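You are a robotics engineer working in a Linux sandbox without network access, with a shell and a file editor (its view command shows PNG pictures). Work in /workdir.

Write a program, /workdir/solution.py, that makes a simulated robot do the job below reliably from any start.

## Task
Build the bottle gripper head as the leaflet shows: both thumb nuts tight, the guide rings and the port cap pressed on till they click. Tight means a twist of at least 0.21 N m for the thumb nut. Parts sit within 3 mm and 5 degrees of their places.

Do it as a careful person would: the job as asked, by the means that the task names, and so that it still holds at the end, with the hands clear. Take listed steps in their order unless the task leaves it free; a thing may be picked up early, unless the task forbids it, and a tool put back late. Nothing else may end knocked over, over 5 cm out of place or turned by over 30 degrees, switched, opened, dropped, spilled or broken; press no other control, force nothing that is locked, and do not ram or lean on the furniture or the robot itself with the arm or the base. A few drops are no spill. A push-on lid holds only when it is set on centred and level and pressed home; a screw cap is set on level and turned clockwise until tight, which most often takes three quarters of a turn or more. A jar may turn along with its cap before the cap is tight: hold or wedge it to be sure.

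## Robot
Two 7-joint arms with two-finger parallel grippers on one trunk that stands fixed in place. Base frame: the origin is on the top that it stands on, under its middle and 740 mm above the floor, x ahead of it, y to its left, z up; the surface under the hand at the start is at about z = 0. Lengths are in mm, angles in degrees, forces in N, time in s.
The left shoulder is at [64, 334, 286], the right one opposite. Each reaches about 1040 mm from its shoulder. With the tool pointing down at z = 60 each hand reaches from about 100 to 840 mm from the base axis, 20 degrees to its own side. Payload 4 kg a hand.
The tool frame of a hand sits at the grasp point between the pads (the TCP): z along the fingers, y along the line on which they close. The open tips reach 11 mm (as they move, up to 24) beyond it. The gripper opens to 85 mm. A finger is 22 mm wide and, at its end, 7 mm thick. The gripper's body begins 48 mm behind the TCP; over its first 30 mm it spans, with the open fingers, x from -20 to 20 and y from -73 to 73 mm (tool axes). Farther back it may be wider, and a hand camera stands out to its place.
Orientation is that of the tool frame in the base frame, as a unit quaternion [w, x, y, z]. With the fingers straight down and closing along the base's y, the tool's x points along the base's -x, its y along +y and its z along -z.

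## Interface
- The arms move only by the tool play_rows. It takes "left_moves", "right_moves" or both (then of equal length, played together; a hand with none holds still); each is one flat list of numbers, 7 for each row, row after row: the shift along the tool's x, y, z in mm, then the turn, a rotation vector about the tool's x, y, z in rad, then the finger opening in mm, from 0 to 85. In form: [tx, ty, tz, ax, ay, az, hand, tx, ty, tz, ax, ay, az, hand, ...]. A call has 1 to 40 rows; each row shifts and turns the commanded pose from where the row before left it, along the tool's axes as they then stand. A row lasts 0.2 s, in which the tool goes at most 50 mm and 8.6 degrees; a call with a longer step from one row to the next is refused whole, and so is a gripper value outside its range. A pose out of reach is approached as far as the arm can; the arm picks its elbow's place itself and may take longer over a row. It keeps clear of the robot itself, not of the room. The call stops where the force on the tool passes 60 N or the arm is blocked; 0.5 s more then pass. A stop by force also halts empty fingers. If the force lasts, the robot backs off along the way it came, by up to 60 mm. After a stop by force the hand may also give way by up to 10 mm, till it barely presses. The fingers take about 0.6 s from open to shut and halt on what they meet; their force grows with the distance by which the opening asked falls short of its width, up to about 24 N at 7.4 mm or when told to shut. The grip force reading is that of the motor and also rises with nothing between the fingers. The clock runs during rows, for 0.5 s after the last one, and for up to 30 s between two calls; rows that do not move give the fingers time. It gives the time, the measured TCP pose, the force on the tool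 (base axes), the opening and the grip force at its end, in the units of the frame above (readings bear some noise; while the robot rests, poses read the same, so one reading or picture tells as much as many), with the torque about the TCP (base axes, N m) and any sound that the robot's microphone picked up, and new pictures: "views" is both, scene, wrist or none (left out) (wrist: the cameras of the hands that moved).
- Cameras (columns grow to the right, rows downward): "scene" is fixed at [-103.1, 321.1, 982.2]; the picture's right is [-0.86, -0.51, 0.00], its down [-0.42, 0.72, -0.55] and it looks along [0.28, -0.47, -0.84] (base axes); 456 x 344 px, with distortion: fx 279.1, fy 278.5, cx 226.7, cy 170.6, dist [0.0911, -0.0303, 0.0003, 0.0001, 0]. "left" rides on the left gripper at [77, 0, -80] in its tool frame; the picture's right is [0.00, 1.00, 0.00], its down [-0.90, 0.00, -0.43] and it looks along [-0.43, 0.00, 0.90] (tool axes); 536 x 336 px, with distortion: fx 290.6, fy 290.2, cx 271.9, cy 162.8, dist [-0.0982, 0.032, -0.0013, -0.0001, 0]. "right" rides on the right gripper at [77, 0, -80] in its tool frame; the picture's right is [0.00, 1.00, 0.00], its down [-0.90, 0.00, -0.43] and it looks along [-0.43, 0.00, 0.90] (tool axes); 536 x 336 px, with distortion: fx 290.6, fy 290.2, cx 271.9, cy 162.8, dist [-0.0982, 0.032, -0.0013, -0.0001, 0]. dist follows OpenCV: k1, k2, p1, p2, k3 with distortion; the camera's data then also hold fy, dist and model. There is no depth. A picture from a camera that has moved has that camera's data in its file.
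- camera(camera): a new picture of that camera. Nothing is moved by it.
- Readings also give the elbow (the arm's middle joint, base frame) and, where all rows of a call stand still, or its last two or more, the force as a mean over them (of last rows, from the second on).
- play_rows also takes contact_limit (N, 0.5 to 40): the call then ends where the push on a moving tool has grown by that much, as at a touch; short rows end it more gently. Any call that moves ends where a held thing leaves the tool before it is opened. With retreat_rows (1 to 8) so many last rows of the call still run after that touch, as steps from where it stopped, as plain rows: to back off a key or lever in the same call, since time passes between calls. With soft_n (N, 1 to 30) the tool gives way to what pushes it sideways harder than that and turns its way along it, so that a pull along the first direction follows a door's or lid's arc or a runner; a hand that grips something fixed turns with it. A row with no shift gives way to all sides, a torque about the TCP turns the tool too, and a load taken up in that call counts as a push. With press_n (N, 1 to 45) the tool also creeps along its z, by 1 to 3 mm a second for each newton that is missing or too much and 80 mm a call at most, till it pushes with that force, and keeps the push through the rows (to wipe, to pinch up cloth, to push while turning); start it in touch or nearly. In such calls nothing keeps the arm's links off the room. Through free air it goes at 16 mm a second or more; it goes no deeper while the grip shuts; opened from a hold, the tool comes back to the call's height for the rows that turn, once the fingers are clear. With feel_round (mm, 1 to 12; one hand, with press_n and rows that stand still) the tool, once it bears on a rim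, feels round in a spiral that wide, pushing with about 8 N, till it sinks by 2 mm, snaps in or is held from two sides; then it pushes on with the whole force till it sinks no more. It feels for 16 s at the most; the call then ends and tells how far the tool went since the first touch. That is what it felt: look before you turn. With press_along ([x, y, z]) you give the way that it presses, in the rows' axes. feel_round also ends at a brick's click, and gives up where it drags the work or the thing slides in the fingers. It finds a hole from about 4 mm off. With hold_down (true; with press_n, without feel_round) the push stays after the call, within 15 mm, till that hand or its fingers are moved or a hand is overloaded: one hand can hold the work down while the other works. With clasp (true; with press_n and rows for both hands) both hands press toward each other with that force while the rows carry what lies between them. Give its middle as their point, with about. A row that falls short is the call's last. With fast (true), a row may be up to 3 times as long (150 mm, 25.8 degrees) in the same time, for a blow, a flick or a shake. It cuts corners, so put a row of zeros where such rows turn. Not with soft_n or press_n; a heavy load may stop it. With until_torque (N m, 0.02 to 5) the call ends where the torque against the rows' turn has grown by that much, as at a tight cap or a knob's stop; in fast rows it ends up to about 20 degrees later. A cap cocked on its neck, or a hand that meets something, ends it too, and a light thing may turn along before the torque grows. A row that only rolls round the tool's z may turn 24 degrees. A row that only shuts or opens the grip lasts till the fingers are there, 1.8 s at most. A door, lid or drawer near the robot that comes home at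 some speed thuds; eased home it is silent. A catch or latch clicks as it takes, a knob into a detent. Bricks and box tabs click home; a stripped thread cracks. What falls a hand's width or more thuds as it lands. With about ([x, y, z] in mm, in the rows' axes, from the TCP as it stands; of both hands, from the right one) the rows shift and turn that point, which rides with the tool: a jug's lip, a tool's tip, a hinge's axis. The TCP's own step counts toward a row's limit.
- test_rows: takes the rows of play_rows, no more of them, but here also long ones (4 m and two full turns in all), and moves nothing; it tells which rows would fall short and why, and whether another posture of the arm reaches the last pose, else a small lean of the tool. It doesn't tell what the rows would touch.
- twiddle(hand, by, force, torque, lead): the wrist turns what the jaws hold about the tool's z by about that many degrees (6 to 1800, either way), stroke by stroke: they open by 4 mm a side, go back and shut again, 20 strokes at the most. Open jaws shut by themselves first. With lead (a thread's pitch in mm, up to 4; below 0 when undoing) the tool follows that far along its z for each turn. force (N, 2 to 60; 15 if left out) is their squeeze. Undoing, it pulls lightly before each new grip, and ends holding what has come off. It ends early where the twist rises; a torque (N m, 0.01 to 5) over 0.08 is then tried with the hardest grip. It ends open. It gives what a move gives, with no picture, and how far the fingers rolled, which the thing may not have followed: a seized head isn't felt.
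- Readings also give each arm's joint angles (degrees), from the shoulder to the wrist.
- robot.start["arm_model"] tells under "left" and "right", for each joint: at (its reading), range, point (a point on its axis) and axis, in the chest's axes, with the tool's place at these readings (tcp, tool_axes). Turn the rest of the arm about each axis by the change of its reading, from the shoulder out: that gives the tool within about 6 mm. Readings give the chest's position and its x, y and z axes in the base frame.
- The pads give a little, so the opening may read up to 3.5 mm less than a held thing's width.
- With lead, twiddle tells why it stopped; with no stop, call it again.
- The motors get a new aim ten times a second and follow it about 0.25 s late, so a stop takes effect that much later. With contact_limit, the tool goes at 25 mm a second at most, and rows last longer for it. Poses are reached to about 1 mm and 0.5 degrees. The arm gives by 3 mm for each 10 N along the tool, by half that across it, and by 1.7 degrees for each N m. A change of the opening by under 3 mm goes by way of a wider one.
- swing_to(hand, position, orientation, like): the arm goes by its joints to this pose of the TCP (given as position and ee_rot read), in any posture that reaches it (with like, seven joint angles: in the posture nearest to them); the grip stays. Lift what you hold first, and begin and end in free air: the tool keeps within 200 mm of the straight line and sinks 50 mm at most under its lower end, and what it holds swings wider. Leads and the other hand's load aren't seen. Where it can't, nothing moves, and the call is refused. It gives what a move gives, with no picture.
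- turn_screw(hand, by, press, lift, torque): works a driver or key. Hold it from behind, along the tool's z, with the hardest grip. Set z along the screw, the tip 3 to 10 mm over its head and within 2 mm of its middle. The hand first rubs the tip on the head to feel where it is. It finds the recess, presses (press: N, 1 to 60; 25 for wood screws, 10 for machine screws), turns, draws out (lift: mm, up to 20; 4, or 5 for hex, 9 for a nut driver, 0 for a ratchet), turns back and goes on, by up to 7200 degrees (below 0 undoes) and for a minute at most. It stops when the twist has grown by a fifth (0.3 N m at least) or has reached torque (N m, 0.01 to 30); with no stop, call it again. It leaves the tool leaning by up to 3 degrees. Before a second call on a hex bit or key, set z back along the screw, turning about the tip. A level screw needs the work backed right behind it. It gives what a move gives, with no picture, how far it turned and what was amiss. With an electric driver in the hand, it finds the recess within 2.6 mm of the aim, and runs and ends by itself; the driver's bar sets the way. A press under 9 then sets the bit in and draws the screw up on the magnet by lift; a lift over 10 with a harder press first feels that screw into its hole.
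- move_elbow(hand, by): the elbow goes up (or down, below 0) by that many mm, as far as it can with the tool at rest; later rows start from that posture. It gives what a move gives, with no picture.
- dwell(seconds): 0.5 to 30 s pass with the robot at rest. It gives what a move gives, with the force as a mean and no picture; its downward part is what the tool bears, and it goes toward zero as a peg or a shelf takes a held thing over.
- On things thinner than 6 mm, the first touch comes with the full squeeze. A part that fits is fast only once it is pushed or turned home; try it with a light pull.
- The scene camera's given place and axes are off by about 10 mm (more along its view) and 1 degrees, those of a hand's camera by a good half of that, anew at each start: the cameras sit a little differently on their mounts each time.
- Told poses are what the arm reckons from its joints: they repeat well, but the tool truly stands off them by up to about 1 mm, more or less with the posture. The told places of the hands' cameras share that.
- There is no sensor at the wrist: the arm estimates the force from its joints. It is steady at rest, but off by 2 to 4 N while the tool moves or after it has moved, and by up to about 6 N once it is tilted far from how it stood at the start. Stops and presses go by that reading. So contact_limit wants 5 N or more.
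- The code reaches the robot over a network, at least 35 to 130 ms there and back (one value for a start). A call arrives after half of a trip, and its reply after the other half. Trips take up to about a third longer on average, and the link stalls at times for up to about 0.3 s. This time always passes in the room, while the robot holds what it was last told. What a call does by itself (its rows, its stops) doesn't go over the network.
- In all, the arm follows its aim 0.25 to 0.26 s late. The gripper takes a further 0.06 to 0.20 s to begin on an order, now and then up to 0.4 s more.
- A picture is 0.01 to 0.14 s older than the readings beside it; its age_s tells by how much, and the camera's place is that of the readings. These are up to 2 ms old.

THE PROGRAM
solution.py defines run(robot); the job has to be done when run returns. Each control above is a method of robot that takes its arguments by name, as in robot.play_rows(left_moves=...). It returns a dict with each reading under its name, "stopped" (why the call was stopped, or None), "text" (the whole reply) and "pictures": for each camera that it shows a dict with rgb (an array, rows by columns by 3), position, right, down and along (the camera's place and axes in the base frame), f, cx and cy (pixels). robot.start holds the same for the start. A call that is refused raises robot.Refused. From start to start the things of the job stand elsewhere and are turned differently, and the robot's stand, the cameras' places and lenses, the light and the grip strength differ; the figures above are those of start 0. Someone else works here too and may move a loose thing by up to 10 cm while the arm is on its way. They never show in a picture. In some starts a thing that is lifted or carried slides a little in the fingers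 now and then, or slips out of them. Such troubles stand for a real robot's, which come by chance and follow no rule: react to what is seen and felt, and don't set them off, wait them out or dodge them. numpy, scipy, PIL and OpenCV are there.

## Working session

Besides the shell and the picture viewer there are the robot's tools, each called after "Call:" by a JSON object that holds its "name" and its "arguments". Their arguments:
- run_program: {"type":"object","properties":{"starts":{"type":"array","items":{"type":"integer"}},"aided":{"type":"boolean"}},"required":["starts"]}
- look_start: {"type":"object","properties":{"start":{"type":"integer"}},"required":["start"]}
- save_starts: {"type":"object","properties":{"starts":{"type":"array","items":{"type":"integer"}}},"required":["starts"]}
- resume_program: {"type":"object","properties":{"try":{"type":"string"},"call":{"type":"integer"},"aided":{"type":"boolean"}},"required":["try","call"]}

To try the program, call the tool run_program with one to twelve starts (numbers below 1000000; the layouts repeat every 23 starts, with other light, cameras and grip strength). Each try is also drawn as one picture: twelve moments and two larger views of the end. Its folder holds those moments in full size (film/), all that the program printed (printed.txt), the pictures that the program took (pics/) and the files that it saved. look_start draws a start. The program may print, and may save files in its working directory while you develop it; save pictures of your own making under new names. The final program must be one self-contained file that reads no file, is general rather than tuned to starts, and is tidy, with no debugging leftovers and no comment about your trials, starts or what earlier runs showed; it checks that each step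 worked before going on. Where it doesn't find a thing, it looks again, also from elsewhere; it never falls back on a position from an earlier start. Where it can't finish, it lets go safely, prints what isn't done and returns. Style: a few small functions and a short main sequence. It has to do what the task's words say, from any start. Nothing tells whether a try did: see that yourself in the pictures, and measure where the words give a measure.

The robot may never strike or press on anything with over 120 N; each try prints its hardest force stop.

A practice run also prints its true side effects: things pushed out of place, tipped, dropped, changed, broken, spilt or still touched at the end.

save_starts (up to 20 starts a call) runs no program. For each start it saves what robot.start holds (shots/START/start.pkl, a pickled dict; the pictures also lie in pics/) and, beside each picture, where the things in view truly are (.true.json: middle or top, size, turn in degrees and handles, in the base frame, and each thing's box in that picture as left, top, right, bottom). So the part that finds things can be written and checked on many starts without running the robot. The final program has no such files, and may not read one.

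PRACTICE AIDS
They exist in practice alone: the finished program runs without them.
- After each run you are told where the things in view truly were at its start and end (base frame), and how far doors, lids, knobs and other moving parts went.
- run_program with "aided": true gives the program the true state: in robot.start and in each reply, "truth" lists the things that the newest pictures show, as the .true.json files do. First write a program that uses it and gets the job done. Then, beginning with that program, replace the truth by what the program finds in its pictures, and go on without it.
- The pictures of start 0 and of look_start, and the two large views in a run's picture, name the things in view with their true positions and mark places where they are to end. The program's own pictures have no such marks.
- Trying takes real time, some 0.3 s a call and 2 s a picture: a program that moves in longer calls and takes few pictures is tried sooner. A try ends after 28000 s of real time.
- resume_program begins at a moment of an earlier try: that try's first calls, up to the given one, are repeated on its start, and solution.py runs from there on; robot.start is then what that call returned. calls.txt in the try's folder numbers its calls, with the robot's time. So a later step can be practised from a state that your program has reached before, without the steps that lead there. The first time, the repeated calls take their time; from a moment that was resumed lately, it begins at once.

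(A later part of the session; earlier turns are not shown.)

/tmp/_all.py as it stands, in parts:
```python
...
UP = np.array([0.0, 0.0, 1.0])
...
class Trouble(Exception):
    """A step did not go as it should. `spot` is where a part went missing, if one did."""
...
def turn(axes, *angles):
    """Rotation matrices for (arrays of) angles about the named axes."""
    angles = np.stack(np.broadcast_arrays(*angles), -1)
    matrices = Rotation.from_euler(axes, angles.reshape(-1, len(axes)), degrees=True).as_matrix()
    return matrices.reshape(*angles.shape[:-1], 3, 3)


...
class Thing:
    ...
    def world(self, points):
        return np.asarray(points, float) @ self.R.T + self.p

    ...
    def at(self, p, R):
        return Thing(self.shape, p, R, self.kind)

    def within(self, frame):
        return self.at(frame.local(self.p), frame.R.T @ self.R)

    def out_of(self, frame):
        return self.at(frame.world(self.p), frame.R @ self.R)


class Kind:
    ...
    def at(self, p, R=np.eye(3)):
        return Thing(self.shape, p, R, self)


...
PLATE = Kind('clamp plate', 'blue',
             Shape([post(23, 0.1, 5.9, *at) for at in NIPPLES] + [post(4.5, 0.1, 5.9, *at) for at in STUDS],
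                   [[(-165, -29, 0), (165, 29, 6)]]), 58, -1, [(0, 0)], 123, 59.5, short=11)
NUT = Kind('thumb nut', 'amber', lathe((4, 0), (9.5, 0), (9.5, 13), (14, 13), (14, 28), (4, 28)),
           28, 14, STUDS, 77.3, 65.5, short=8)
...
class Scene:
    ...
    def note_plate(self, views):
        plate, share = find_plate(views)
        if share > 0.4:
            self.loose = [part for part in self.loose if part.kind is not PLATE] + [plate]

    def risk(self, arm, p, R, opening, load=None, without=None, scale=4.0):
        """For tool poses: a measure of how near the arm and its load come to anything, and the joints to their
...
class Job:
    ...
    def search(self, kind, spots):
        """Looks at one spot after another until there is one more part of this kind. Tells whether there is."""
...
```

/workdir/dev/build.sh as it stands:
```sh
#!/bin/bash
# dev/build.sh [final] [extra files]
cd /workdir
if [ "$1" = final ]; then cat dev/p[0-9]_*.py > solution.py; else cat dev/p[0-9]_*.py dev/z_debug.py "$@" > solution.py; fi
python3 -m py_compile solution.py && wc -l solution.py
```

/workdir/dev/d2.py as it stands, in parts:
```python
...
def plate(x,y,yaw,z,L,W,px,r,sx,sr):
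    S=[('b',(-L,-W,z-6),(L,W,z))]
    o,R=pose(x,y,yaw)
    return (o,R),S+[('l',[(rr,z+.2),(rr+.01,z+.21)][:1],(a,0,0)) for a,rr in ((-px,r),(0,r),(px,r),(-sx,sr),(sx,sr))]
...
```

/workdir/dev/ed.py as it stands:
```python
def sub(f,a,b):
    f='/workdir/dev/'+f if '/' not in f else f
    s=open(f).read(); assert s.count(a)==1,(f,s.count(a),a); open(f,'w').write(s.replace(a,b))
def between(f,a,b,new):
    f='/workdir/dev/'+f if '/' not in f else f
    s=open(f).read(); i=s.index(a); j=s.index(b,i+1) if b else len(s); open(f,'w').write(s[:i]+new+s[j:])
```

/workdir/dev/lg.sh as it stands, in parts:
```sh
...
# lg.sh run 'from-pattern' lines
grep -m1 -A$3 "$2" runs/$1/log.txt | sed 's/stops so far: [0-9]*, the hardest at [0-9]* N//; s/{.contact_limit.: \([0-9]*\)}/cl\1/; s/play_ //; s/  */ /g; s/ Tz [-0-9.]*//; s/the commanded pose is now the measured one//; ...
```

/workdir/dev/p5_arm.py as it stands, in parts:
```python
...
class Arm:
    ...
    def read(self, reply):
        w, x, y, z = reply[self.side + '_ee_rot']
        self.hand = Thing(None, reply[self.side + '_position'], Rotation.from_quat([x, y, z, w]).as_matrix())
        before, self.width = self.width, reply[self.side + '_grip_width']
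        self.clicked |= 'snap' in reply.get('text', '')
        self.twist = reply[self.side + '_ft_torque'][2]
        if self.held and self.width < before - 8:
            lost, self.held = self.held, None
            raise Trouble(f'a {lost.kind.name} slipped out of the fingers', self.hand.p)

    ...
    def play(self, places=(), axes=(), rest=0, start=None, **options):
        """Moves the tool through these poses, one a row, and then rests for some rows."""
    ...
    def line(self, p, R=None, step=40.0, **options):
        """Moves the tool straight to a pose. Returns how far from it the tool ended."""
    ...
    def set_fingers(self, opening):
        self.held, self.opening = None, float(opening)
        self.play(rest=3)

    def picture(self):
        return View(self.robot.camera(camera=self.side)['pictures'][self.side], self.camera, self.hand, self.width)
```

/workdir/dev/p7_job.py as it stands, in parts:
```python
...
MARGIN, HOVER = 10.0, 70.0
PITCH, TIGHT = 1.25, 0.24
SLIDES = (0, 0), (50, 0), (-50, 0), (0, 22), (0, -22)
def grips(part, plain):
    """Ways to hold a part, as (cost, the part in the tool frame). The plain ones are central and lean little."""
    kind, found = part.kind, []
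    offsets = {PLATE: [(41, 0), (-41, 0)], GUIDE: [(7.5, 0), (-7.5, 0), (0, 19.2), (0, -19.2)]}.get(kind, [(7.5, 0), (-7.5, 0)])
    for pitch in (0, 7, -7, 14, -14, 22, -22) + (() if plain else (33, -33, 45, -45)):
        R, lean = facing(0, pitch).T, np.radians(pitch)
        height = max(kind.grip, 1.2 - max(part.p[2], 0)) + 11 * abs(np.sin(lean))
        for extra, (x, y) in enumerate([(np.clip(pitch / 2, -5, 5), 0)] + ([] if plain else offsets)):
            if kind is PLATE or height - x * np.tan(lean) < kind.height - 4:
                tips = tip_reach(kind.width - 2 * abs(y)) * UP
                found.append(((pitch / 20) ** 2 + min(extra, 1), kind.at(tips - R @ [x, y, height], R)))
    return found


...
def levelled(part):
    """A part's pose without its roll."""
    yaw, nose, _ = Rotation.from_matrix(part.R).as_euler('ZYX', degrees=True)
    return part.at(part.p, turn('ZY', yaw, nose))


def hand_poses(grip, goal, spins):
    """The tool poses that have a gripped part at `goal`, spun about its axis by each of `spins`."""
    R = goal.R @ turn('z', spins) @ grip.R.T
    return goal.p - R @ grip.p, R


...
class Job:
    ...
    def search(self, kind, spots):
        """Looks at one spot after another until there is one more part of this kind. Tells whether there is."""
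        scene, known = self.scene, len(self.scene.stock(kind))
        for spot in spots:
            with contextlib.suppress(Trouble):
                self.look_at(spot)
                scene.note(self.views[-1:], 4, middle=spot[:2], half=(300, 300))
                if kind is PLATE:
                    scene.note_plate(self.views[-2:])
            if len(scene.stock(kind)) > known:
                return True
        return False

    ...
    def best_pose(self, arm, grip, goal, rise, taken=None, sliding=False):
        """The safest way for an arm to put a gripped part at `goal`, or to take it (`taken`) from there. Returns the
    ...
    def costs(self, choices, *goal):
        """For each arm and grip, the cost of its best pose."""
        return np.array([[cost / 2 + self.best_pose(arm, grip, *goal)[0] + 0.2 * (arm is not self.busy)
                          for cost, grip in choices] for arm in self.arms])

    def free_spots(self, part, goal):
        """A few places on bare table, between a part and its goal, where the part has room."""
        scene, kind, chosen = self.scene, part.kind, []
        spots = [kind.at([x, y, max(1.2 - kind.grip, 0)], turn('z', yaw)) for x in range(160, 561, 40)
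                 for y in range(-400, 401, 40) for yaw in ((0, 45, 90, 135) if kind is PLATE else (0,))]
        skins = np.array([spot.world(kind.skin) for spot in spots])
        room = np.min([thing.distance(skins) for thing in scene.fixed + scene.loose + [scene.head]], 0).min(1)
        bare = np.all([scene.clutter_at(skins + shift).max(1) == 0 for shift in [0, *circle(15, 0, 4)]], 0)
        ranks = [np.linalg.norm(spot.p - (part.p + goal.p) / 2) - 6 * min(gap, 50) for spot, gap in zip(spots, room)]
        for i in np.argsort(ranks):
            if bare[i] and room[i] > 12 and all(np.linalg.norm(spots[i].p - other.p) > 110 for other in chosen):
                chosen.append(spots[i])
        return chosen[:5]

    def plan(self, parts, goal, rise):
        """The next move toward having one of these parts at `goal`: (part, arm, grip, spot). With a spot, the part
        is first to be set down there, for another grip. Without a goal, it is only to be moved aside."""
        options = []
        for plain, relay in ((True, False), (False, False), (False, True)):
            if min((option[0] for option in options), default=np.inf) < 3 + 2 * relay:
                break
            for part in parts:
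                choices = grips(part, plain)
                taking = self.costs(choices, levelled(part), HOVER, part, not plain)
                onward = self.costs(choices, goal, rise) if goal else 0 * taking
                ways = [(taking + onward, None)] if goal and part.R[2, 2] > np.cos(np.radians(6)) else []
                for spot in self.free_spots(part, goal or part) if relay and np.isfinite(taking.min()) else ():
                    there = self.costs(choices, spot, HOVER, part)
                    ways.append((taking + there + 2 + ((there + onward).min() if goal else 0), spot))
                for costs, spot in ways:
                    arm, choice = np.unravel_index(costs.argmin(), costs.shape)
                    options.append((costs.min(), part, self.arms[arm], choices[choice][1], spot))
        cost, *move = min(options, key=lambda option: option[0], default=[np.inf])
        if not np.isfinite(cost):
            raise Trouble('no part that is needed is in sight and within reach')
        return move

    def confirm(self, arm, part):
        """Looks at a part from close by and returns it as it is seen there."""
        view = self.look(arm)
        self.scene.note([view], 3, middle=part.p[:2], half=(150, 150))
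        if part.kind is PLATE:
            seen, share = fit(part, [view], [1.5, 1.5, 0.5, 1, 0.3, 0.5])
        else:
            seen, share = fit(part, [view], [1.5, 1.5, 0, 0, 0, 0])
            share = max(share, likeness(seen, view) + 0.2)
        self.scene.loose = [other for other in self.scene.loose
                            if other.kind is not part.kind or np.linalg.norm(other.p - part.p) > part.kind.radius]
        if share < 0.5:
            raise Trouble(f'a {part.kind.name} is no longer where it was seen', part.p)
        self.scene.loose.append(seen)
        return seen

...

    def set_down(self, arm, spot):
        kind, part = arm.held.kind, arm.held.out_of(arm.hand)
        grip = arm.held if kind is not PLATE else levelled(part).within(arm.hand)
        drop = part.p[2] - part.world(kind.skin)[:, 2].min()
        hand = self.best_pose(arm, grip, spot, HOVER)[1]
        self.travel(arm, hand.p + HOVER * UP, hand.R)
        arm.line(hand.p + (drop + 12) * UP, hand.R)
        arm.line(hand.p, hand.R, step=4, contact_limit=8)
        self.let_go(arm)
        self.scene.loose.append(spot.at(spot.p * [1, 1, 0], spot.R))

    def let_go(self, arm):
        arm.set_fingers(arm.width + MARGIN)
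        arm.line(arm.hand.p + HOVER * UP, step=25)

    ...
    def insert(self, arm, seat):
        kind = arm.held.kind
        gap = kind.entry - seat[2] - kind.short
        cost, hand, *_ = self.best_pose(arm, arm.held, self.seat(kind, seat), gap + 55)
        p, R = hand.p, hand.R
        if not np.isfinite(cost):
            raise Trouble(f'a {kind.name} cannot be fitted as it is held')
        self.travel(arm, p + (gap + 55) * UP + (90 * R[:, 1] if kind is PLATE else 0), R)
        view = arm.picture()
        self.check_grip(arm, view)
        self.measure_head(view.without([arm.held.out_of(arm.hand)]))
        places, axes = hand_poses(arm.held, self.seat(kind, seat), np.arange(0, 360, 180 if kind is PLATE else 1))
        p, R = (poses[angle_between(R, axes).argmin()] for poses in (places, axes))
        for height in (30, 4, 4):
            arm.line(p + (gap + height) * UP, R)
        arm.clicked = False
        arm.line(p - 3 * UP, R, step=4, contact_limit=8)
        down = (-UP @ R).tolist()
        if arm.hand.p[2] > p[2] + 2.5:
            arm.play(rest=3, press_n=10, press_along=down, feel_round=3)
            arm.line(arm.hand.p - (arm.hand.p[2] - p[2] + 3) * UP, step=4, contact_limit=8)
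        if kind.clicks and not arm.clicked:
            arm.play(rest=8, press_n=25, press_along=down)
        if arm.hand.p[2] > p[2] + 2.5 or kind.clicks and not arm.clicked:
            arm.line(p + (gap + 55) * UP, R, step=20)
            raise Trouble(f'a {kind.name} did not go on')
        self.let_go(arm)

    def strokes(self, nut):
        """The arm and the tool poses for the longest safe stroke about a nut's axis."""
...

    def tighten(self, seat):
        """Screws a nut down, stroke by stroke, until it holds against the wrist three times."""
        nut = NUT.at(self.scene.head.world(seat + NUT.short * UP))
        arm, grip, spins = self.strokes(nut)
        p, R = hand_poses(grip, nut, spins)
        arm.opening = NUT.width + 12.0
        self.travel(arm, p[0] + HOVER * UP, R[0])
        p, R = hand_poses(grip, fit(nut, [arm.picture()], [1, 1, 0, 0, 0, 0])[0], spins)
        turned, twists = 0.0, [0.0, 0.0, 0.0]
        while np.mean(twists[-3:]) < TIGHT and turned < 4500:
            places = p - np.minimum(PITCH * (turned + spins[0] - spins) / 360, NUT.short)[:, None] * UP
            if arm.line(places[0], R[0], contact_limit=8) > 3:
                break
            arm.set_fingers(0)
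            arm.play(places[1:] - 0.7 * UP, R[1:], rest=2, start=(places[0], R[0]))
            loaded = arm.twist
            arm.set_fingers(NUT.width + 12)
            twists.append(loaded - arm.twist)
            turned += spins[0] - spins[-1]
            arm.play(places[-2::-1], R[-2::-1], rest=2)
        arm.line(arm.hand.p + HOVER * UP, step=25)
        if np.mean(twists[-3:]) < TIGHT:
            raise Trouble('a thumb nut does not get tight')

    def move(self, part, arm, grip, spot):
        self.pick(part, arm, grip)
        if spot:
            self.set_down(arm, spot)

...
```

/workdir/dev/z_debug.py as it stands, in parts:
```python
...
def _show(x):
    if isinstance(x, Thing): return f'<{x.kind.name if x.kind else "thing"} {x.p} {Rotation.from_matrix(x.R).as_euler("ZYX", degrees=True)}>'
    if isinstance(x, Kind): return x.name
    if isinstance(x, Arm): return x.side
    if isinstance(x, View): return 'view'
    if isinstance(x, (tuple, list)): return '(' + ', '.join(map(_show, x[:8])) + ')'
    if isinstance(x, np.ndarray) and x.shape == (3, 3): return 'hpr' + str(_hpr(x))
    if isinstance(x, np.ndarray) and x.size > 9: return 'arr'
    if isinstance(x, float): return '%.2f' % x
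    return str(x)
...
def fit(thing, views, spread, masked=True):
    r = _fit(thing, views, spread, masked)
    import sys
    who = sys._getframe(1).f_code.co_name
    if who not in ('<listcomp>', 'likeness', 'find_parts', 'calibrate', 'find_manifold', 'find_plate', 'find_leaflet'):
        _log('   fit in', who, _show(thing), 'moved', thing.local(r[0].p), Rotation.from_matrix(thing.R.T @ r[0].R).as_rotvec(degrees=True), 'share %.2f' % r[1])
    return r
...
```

View /workdir/view/a.png

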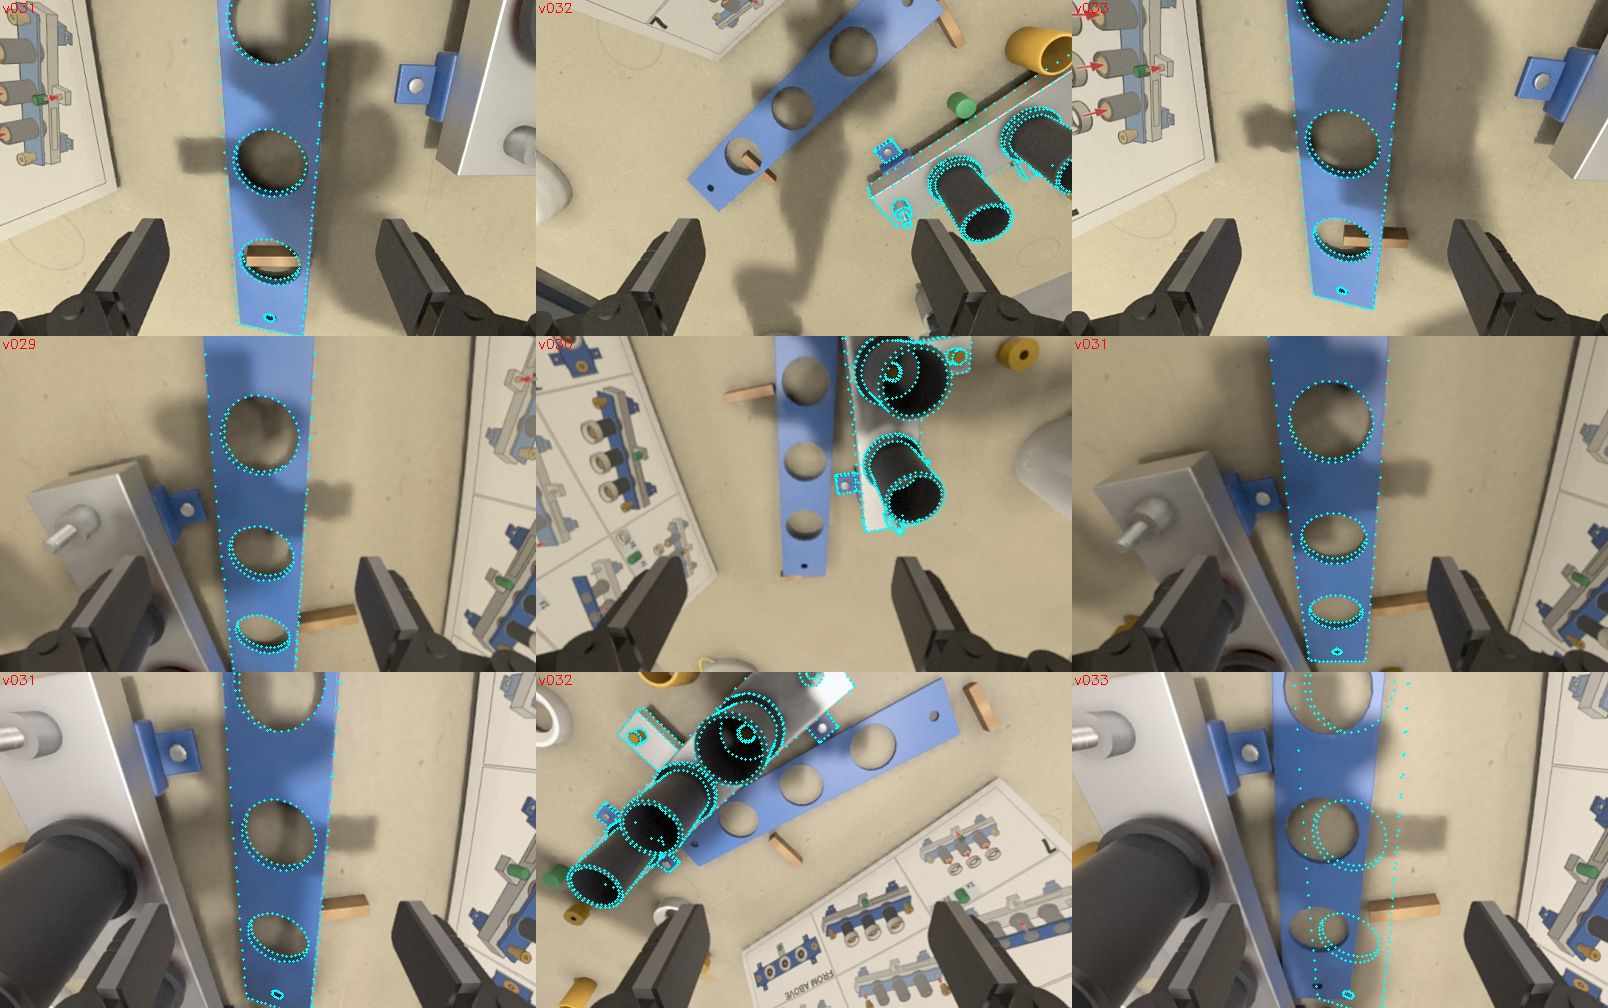

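```bash
cd /workdir && grep -B12 -A8 -m1 "slipped" runs/021_start11/log.txt | sed 's/  */ /g; s/ Tz [-0-9.]*//' | cut -c1-220; echo; grep -B5 -A7 -m1 "no longer" runs/021_start0/log.txt | sed 's/  */ /g; s/ Tz [-0-9.]*//' | cut -c1-200; echo; grep -h "fit in check_grip" runs/019*/log.txt runs/021*/log.txt | python3 -c "
import sys,re,numpy as np
for l in sys.stdin:
    m=re.search(r'<(.*?) \[.*moved \[(.*?)\] \[(.*?)\] share (\S+)',l); t=np.array(m[2].split(),float); r=np.array(m[3].split(),float)
    if np.abs(t).max()>1.8 or np.abs(r).max()>2 or float(m[4])<0.55: print(m[1],t,r,m[4])
"; grep -h "fit in check_grip" runs/019*/log.txt runs/021*/log.txt | wc -l
```

```text
 191.2 #98 l play_ 3 [213.5 -49.2 188.9] [170.1 7.1 -0.1] w 53.6 F [ 1.1 -0.9 1.2] j3 -19 
 191.2 MOUNT (gripper bell, [-82.5 0. 53. ])
 191.2 plan -> (<gripper bell [120.5 481.8 0. ] [0. 0. 0.]>, left, <gripper bell [21.9 0. 63.4] [180. -22. 180.]>, None) cpu 0.6
 191.2 PICK (<gripper bell [120.5 481.8 0. ] [0. 0. 0.]>, left, <gripper bell [21.9 0. 63.4] [180. -22. 180.]>)
 197.2 #99 l play_ 24 [120.7 484.3 135. ] [-109.9 22.4 0.1] w 85.2 F [ 0.3 -1.7 -0.6] j3 28 
 197.2 picture v025 #100 pick
 197.2 fit in confirm <gripper bell [120.5 481.8 0. ] [0. 0. 0.]> moved [-0. -0.1 0. ] [0. 0. 0.] share 0.63
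 199.1 #101 l play_ 3 [120.2 484.3 135.5] [-110. 22.2 0.1] w 54.5 F [ 1.9 -2.7 -1.2] j3 28 
 201.1 #102 l play_ 1 {'contact_limit': 10} [121.6 485. 101.7] [-110. 22.3 0. ] w 54.5 F [ 0.2 1.7 -2.3] j3 26 
 203.1 #103 l play_ 1 {'contact_limit': 8} [121.6 485.3 67.5] [-109.8 22.1 -0.3] w 54.5 F [ 0.2 -2.1 -0.1] j3 24 
 204.7 #104 l play_ 3 [121.5 485.1 67.4] [-109.9 21.8 -0.1] w 44.8 F [ 0.6 -3.1 -0.5] j3 24 
 206.8 #105 l play_ 3 [121.9 484.8 137.4] [-109.8 22. -0.2] w 0.0 F [-0.4 -1.2 -2.2] j3 28 STOP stopped in row 3 (left hand): the held thing left the tool; the commanded pose is now the measured one
 206.8 TROUBLE in pick a gripper bell slipped out of the fingers
 206.8 SEARCH (gripper bell, ([121.9 484.8 137.4], [121.9 484.8 137.4], [121.9 484.8 137.4]))
 210.2 #106 l play_ 14 [ 27.5 518.9 211.4] [-19.8 20.1 -0. ] w 84.8 F [ 2. -1.9 -0.7] j3 56 
 210.2 picture v026 #107 search
 210.2 search -> True cpu 0.3
 210.2 plan -> (<gripper bell [ 92.4 480.7 0. ] [0. 0. 0.]>, left, <gripper bell [21.9 0. 63.4] [180. -22. 180.]>, None) cpu 0.6
 210.2 PICK (<gripper bell [ 92.4 480.7 0. ] [0. 0. 0.]>, left, <gripper bell [21.9 0. 63.4] [180. -22. 180.]>)
 214.4 #108 l play_ 13 [ 92.2 483.5 136.8] [-100.2 22.2 -0.1] w 84.8 F [ 0.4 -1.1 -1.9] j3 34 
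 214.4 picture v027 #109 pick

 238.7 plan -> (<gripper bell [ 65.9 224.4 0. ] [0. 0. 0.]>, left, <gripper bell [30.3 0. 60. ] [180. -33. 180.]>, None) cpu 3.8
 238.7 PICK (<gripper bell [ 65.9 224.4 0. ] [0. 0. 0.]>, left, <gripper bell [30.3 0. 60. ] [180. -33. 180.]>)
 245.9 #117 l play_ 14 [ 66.3 217.4 136.2] [90. 33.4 0. ] w 84.8 F [-0.2 1.3 2.1] j3 -33 
 245.9 picture v027 #118 pick
 245.9 fit in confirm <gripper bell [ 65.9 224.4 0. ] [0. 0. 0.]> moved [-1.6 0.3 0. ] [0. 0. 0.] share 0.49
 245.9 TROUBLE in confirm a gripper bell is no longer where it was seen
 245.9 TROUBLE in pick a gripper bell is no longer where it was seen
 245.9 SEARCH (gripper bell, ([ 65.9 224.4 0. ], [ 65.9 224.4 0. ], [ 65.9 224.4 0. ]))
 247.8 #119 l play_ 5 [ 83.6 125.1 212.3] [100.1 19.8 -0.1] w 84.8 F [1.8 0.8 1.5] j3 -32 
 247.8 picture v028 #120 search
 247.8 search -> True cpu 0.3
 247.8 plan -> (<gripper bell [ 64.7 225.6 0. ] [0. 0. 0.]>, left, <gripper bell [30.3 0. 60. ] [180. -33. 180.]>, None) cpu 3.9
 247.8 PICK (<gripper bell [ 64.7 225.6 0. ] [0. 0. 0.]>, left, <gripper bell [30.3 0. 60. ] [180. -33. 180.]>)

gripper bell [-2.2 -1.4  0.3] [-0.1  0.7 -0. ] 0.63
gripper bell [-1.4 -3.3 -1.7] [ 0.1  0.2 -0. ] 0.60
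gripper bell [-2.2 -1.4  0.4] [-0.1 -0.  -0. ] 0.75
rubber liner [0.6 0.2 1.9] [ 0.2 -0.  -0. ] 0.59
rubber liner [0.7 0.5 2.5] [ 0.1 -0.2 -0. ] 0.60
guide ring [-1.9 -0.9  0.8] [ 0.2  0.2 -0. ] 0.81
gripper bell [0.3 0.2 2. ] [-0.5 -0.6  0. ] 0.58
buffer ring [-0.3 -0.3  2.4] [ 0.1  0.5 -0. ] 1.00
rubber liner [-0.2 -0.4  1.9] [-0.2  0.7  0. ] 0.72
port cap [-0.2 -0.  -0.2] [-0.6  0.2  0. ] 0.50
gripper bell [-1.5  0.4  2.3] [-0.1  2.3  0. ] 0.62
gripper bell [-1.4 -0.6  1.9] [-0.3  0.8 -0. ] 0.57
gripper bell [-1.2 -2.1 -0.6] [ 0.5  0.1 -0. ] 0.65
gripper bell [-2.   0.8 -0.9] [ 0.3  1.3 -0. ] 0.65
gripper bell [-0.8 -1.9 -1. ] [ 0.5 -0.1 -0. ] 0.60
gripper bell [-0.3  0.2  2.2] [-0.9  2.1 -0. ] 0.63
gripper bell [-0.1 -0.6  0.7] [-0.4 -0.3 -0. ] 0.50
102
```

```bash
cd /workdir && cat > /tmp/e.py <<'E'
exec(open('dev/ed.py').read())
sub('p7_job.py',"""        height = max(kind.grip, 1.2 - max(part.p[2], 0)) + 11 * abs(np.sin(lean))
""","""        height = max(kind.grip - kind.width / 2 * abs(part.R[2, 1]), 1.2 - max(part.p[2], 0)) + 11 * abs(np.sin(lean))
""")
sub('p7_job.py',"""kind.at([x, y, max(1.2 - kind.grip, 0)], turn('z', yaw))""","""kind.at([x, y, 0], turn('z', yaw))""")
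between('p7_job.py',"                choices = grips(part, plain)\n","                for costs, spot in ways:","""                choices, ways = grips(part, plain), []
                taking = self.costs(choices, levelled(part), HOVER, part, not plain)
                if np.isfinite(taking.min()) and relay:
                    again = grips(part.kind.at([0, 0, 0]), plain)
                    onward = self.costs(again, goal, rise) if goal else 0
                    ways = [(taking + self.costs(choices, above(spot), HOVER, part) + 2
                             + (self.costs(again, spot, HOVER, part) + onward).min(), spot)
                            for spot in self.free_spots(part, goal or part)]
                elif np.isfinite(taking.min()) and goal and part.R[2, 2] > np.cos(np.radians(6)):
                    ways = [(taking + self.costs(choices, goal, rise), None)]
""")
sub('p7_job.py',"""def hand_poses(""",'''def above(spot):
    """Where a part is brought before it is lowered onto a spot: the fingers may reach below the plate."""
    return spot.at(spot.p + 12 * UP * (spot.kind is PLATE), spot.R)


def hand_poses(''')
between('p7_job.py',"    def set_down(","    def let_go(",'''    def set_down(self, arm, spot):
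        grip = levelled(arm.held.out_of(arm.hand)).within(arm.hand) if spot.kind is PLATE else arm.held
        hand = self.best_pose(arm, grip, above(spot), HOVER)[1]
        self.travel(arm, hand.p + HOVER * UP, hand.R)
        arm.line(hand.p + 8 * UP, hand.R)
        arm.line(hand.p + spot.p - above(spot).p - UP, hand.R, step=4, contact_limit=6)
        self.let_go(arm)
        self.scene.loose.append(spot)

''')
sub('p7_job.py',"""        self.travel(arm, p + (gap + 55) * UP + (90 * R[:, 1] if kind is PLATE else 0), R)
""","""        looks = p + (gap + 55) * UP + np.outer([90, -90, 0] if kind is PLATE else [0], R[:, 1])
        risks = self.scene.risk(arm, looks, np.array([R] * len(looks)), arm.width, arm.held)
        self.travel(arm, looks[np.argmin(risks + 5 * (np.arange(len(looks)) == 2))], R)
""")
sub('p7_job.py',"if share < 0.5:\n            raise","if share < 0.42:\n            raise")
sub('p7_job.py',"scene.note_plate(self.views[-2:])","scene.note_plate(self.views[-1:])")
between('p7_job.py',"    def tighten(","    def move(",'''    def tighten(self, seat):
        """Screws a nut down in strokes with the hardest grip. Each begins slowly, to feel whether the nut holds."""
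        nut = NUT.at(self.scene.head.world(seat + NUT.short * UP))
        arm, grip, spins = self.strokes(nut)
        spins = np.r_[spins[0] - np.arange(8), spins[1:]]
        p, R = hand_poses(grip, nut, spins)
        arm.opening = NUT.width + 12.0
        self.travel(arm, p[0] + HOVER * UP, R[0])
        p, R = hand_poses(grip, fit(nut, [arm.picture()], [1, 1, 0, 0, 0, 0])[0], spins)
        holds, travel = 0, PITCH * (spins[0] - spins) / 360
        for sunk in np.arange(0, 2 * NUT.short, travel[-1]):
            places = p - np.minimum(sunk + travel, NUT.short)[:, None] * UP
            if arm.line(places[0], R[0], contact_limit=8) > 3:
                break
            arm.set_fingers(0)
            arm.play(places[1:9] - 0.7 * UP, R[1:9], start=(places[0], R[0]), until_torque=TIGHT)
            holds = holds + 1 if arm.stopped and sunk > NUT.short - 0.5 else 0
            arm.play(places[9:], R[9:], start=(places[8], R[8]))
            arm.set_fingers(NUT.width + 12)
            if holds == 2:
                break
            arm.play(places[:7:-1], R[:7:-1], rest=1)
        arm.line(arm.hand.p + HOVER * UP, step=25)
        if holds < 2:
            raise Trouble('a thumb nut does not get tight')

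''')
sub('p7_job.py',"1.25, 0.24","1.25, 0.23")
sub('p5_arm.py',"""        self.twist = reply[self.side + '_ft_torque'][2]
""","""        self.stopped = bool(reply.get('stopped'))
""")
sub('z_debug.py',"x.shape == (3, 3): return","x.shape == (3, 3) and abs(x).max() < 1.01: return")
E
python3 /tmp/e.py && dev/build.sh && cat > dev/tw.py <<'E'
import re,sys
for d in sys.argv[1:]:
    print(d,end='')
    for l in open(d+'/log.txt'):
        if 'TIGHTEN' in l: print('  |',end='')
        if 'until_torque' in l: print(re.search(r'in row (\d+)',l)[1] if 'STOP' in l else '.',end='')
    print()
E
cat /tmp/s2.py
```

```text
1195 solution.py
exec(open('dev/vlib.py').read()); exec(open('dev/fake.py').read())
def gname(g):
    pitch=round(np.degrees(np.arcsin(g.R.T[0,2]))); x,y,_=g.R.T@(tip_reach(grip_width(g))*UP-g.p)
    return f'{pitch or ""}'+('' if abs(x)<5.1 else 'x')+('' if abs(y)<1 else 'w')
for k in map(int,sys.argv[1:]):
    job=job_for(k); sc=job.scene; out=[]; t0=time.time()
    for o in TRUTH[str(k)]:
        if o['name'] in KINDS and not any(np.hypot(*(p.p[:2]-o['centre'][:2]))<10 for p in sc.loose): sc.loose.append(KINDS[o['name']].at([*o['centre'][:2],0]))
    def go(arm,p,R):
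        if job.busy is not arm:
            b=job.busy; q=b.pose(b.mirrored(90,360,400,180,0)); sc.route(b,*q); b.hand=Thing(None,*q); job.busy=arm
        try: sc.route(arm,p,R)
        except Trouble: out.append(f'NOWAY{arm.stance(arm.hand.p,arm.hand.R).round()}->{arm.stance(p,R).round()}')
        arm.hand=Thing(None,p,R)
    for kind in (RING,BELL,PLATE,NUT,LINER,GUIDE,CAP):
        for seat in kind.seats:
            s=kind.name.split()[0][:3]
            try:
              for leg in range(3):
                rise=kind.entry-seat[2]-kind.short+55
                mv=job.plan(sc.stock(kind),job.seat(kind,seat),rise)
                if mv is None: s+=':NONE'; break
                part,arm,grip,spot=mv
                c,h,wi,wo=job.best_pose(arm,grip,levelled(part),HOVER,part,True); arm.opening=85.; arm.width=85.; go(arm,h.p+wi+HOVER*UP,h.R); arm.hand=Thing(None,h.p+wo+HOVER*UP,h.R)
                sc.loose.remove(part); arm.held=grip; arm.opening=0; arm.width=grip_width(grip)
                c2,h,*_=job.best_pose(arm,grip,spot or job.seat(kind,seat),HOVER if spot else rise); go(arm,h.p+(HOVER if spot else rise)*UP,h.R); arm.held=None
                s+=f':{arm.side[0]}{gname(grip)}{"i" if wi.any() else ""}{"o" if wo.any() else ""}({c:.0f},{c2:.0f})'
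                if spot is None: break
                sc.loose.append(spot.at(spot.p*[1,1,0],spot.R))
            except Trouble as e: s+=':'+str(e); arm.held=None
            sc.head.shape=sc.head.shape.plus(kind.shape,seat)
            import re
            if not re.fullmatch(r'\w+:[lr]-?(7|14|22)?\([012],[012]\)',s): out.append(s)
    print(k,'%.0fs'%(time.time()-t0),' '.join(out),flush=True)
```

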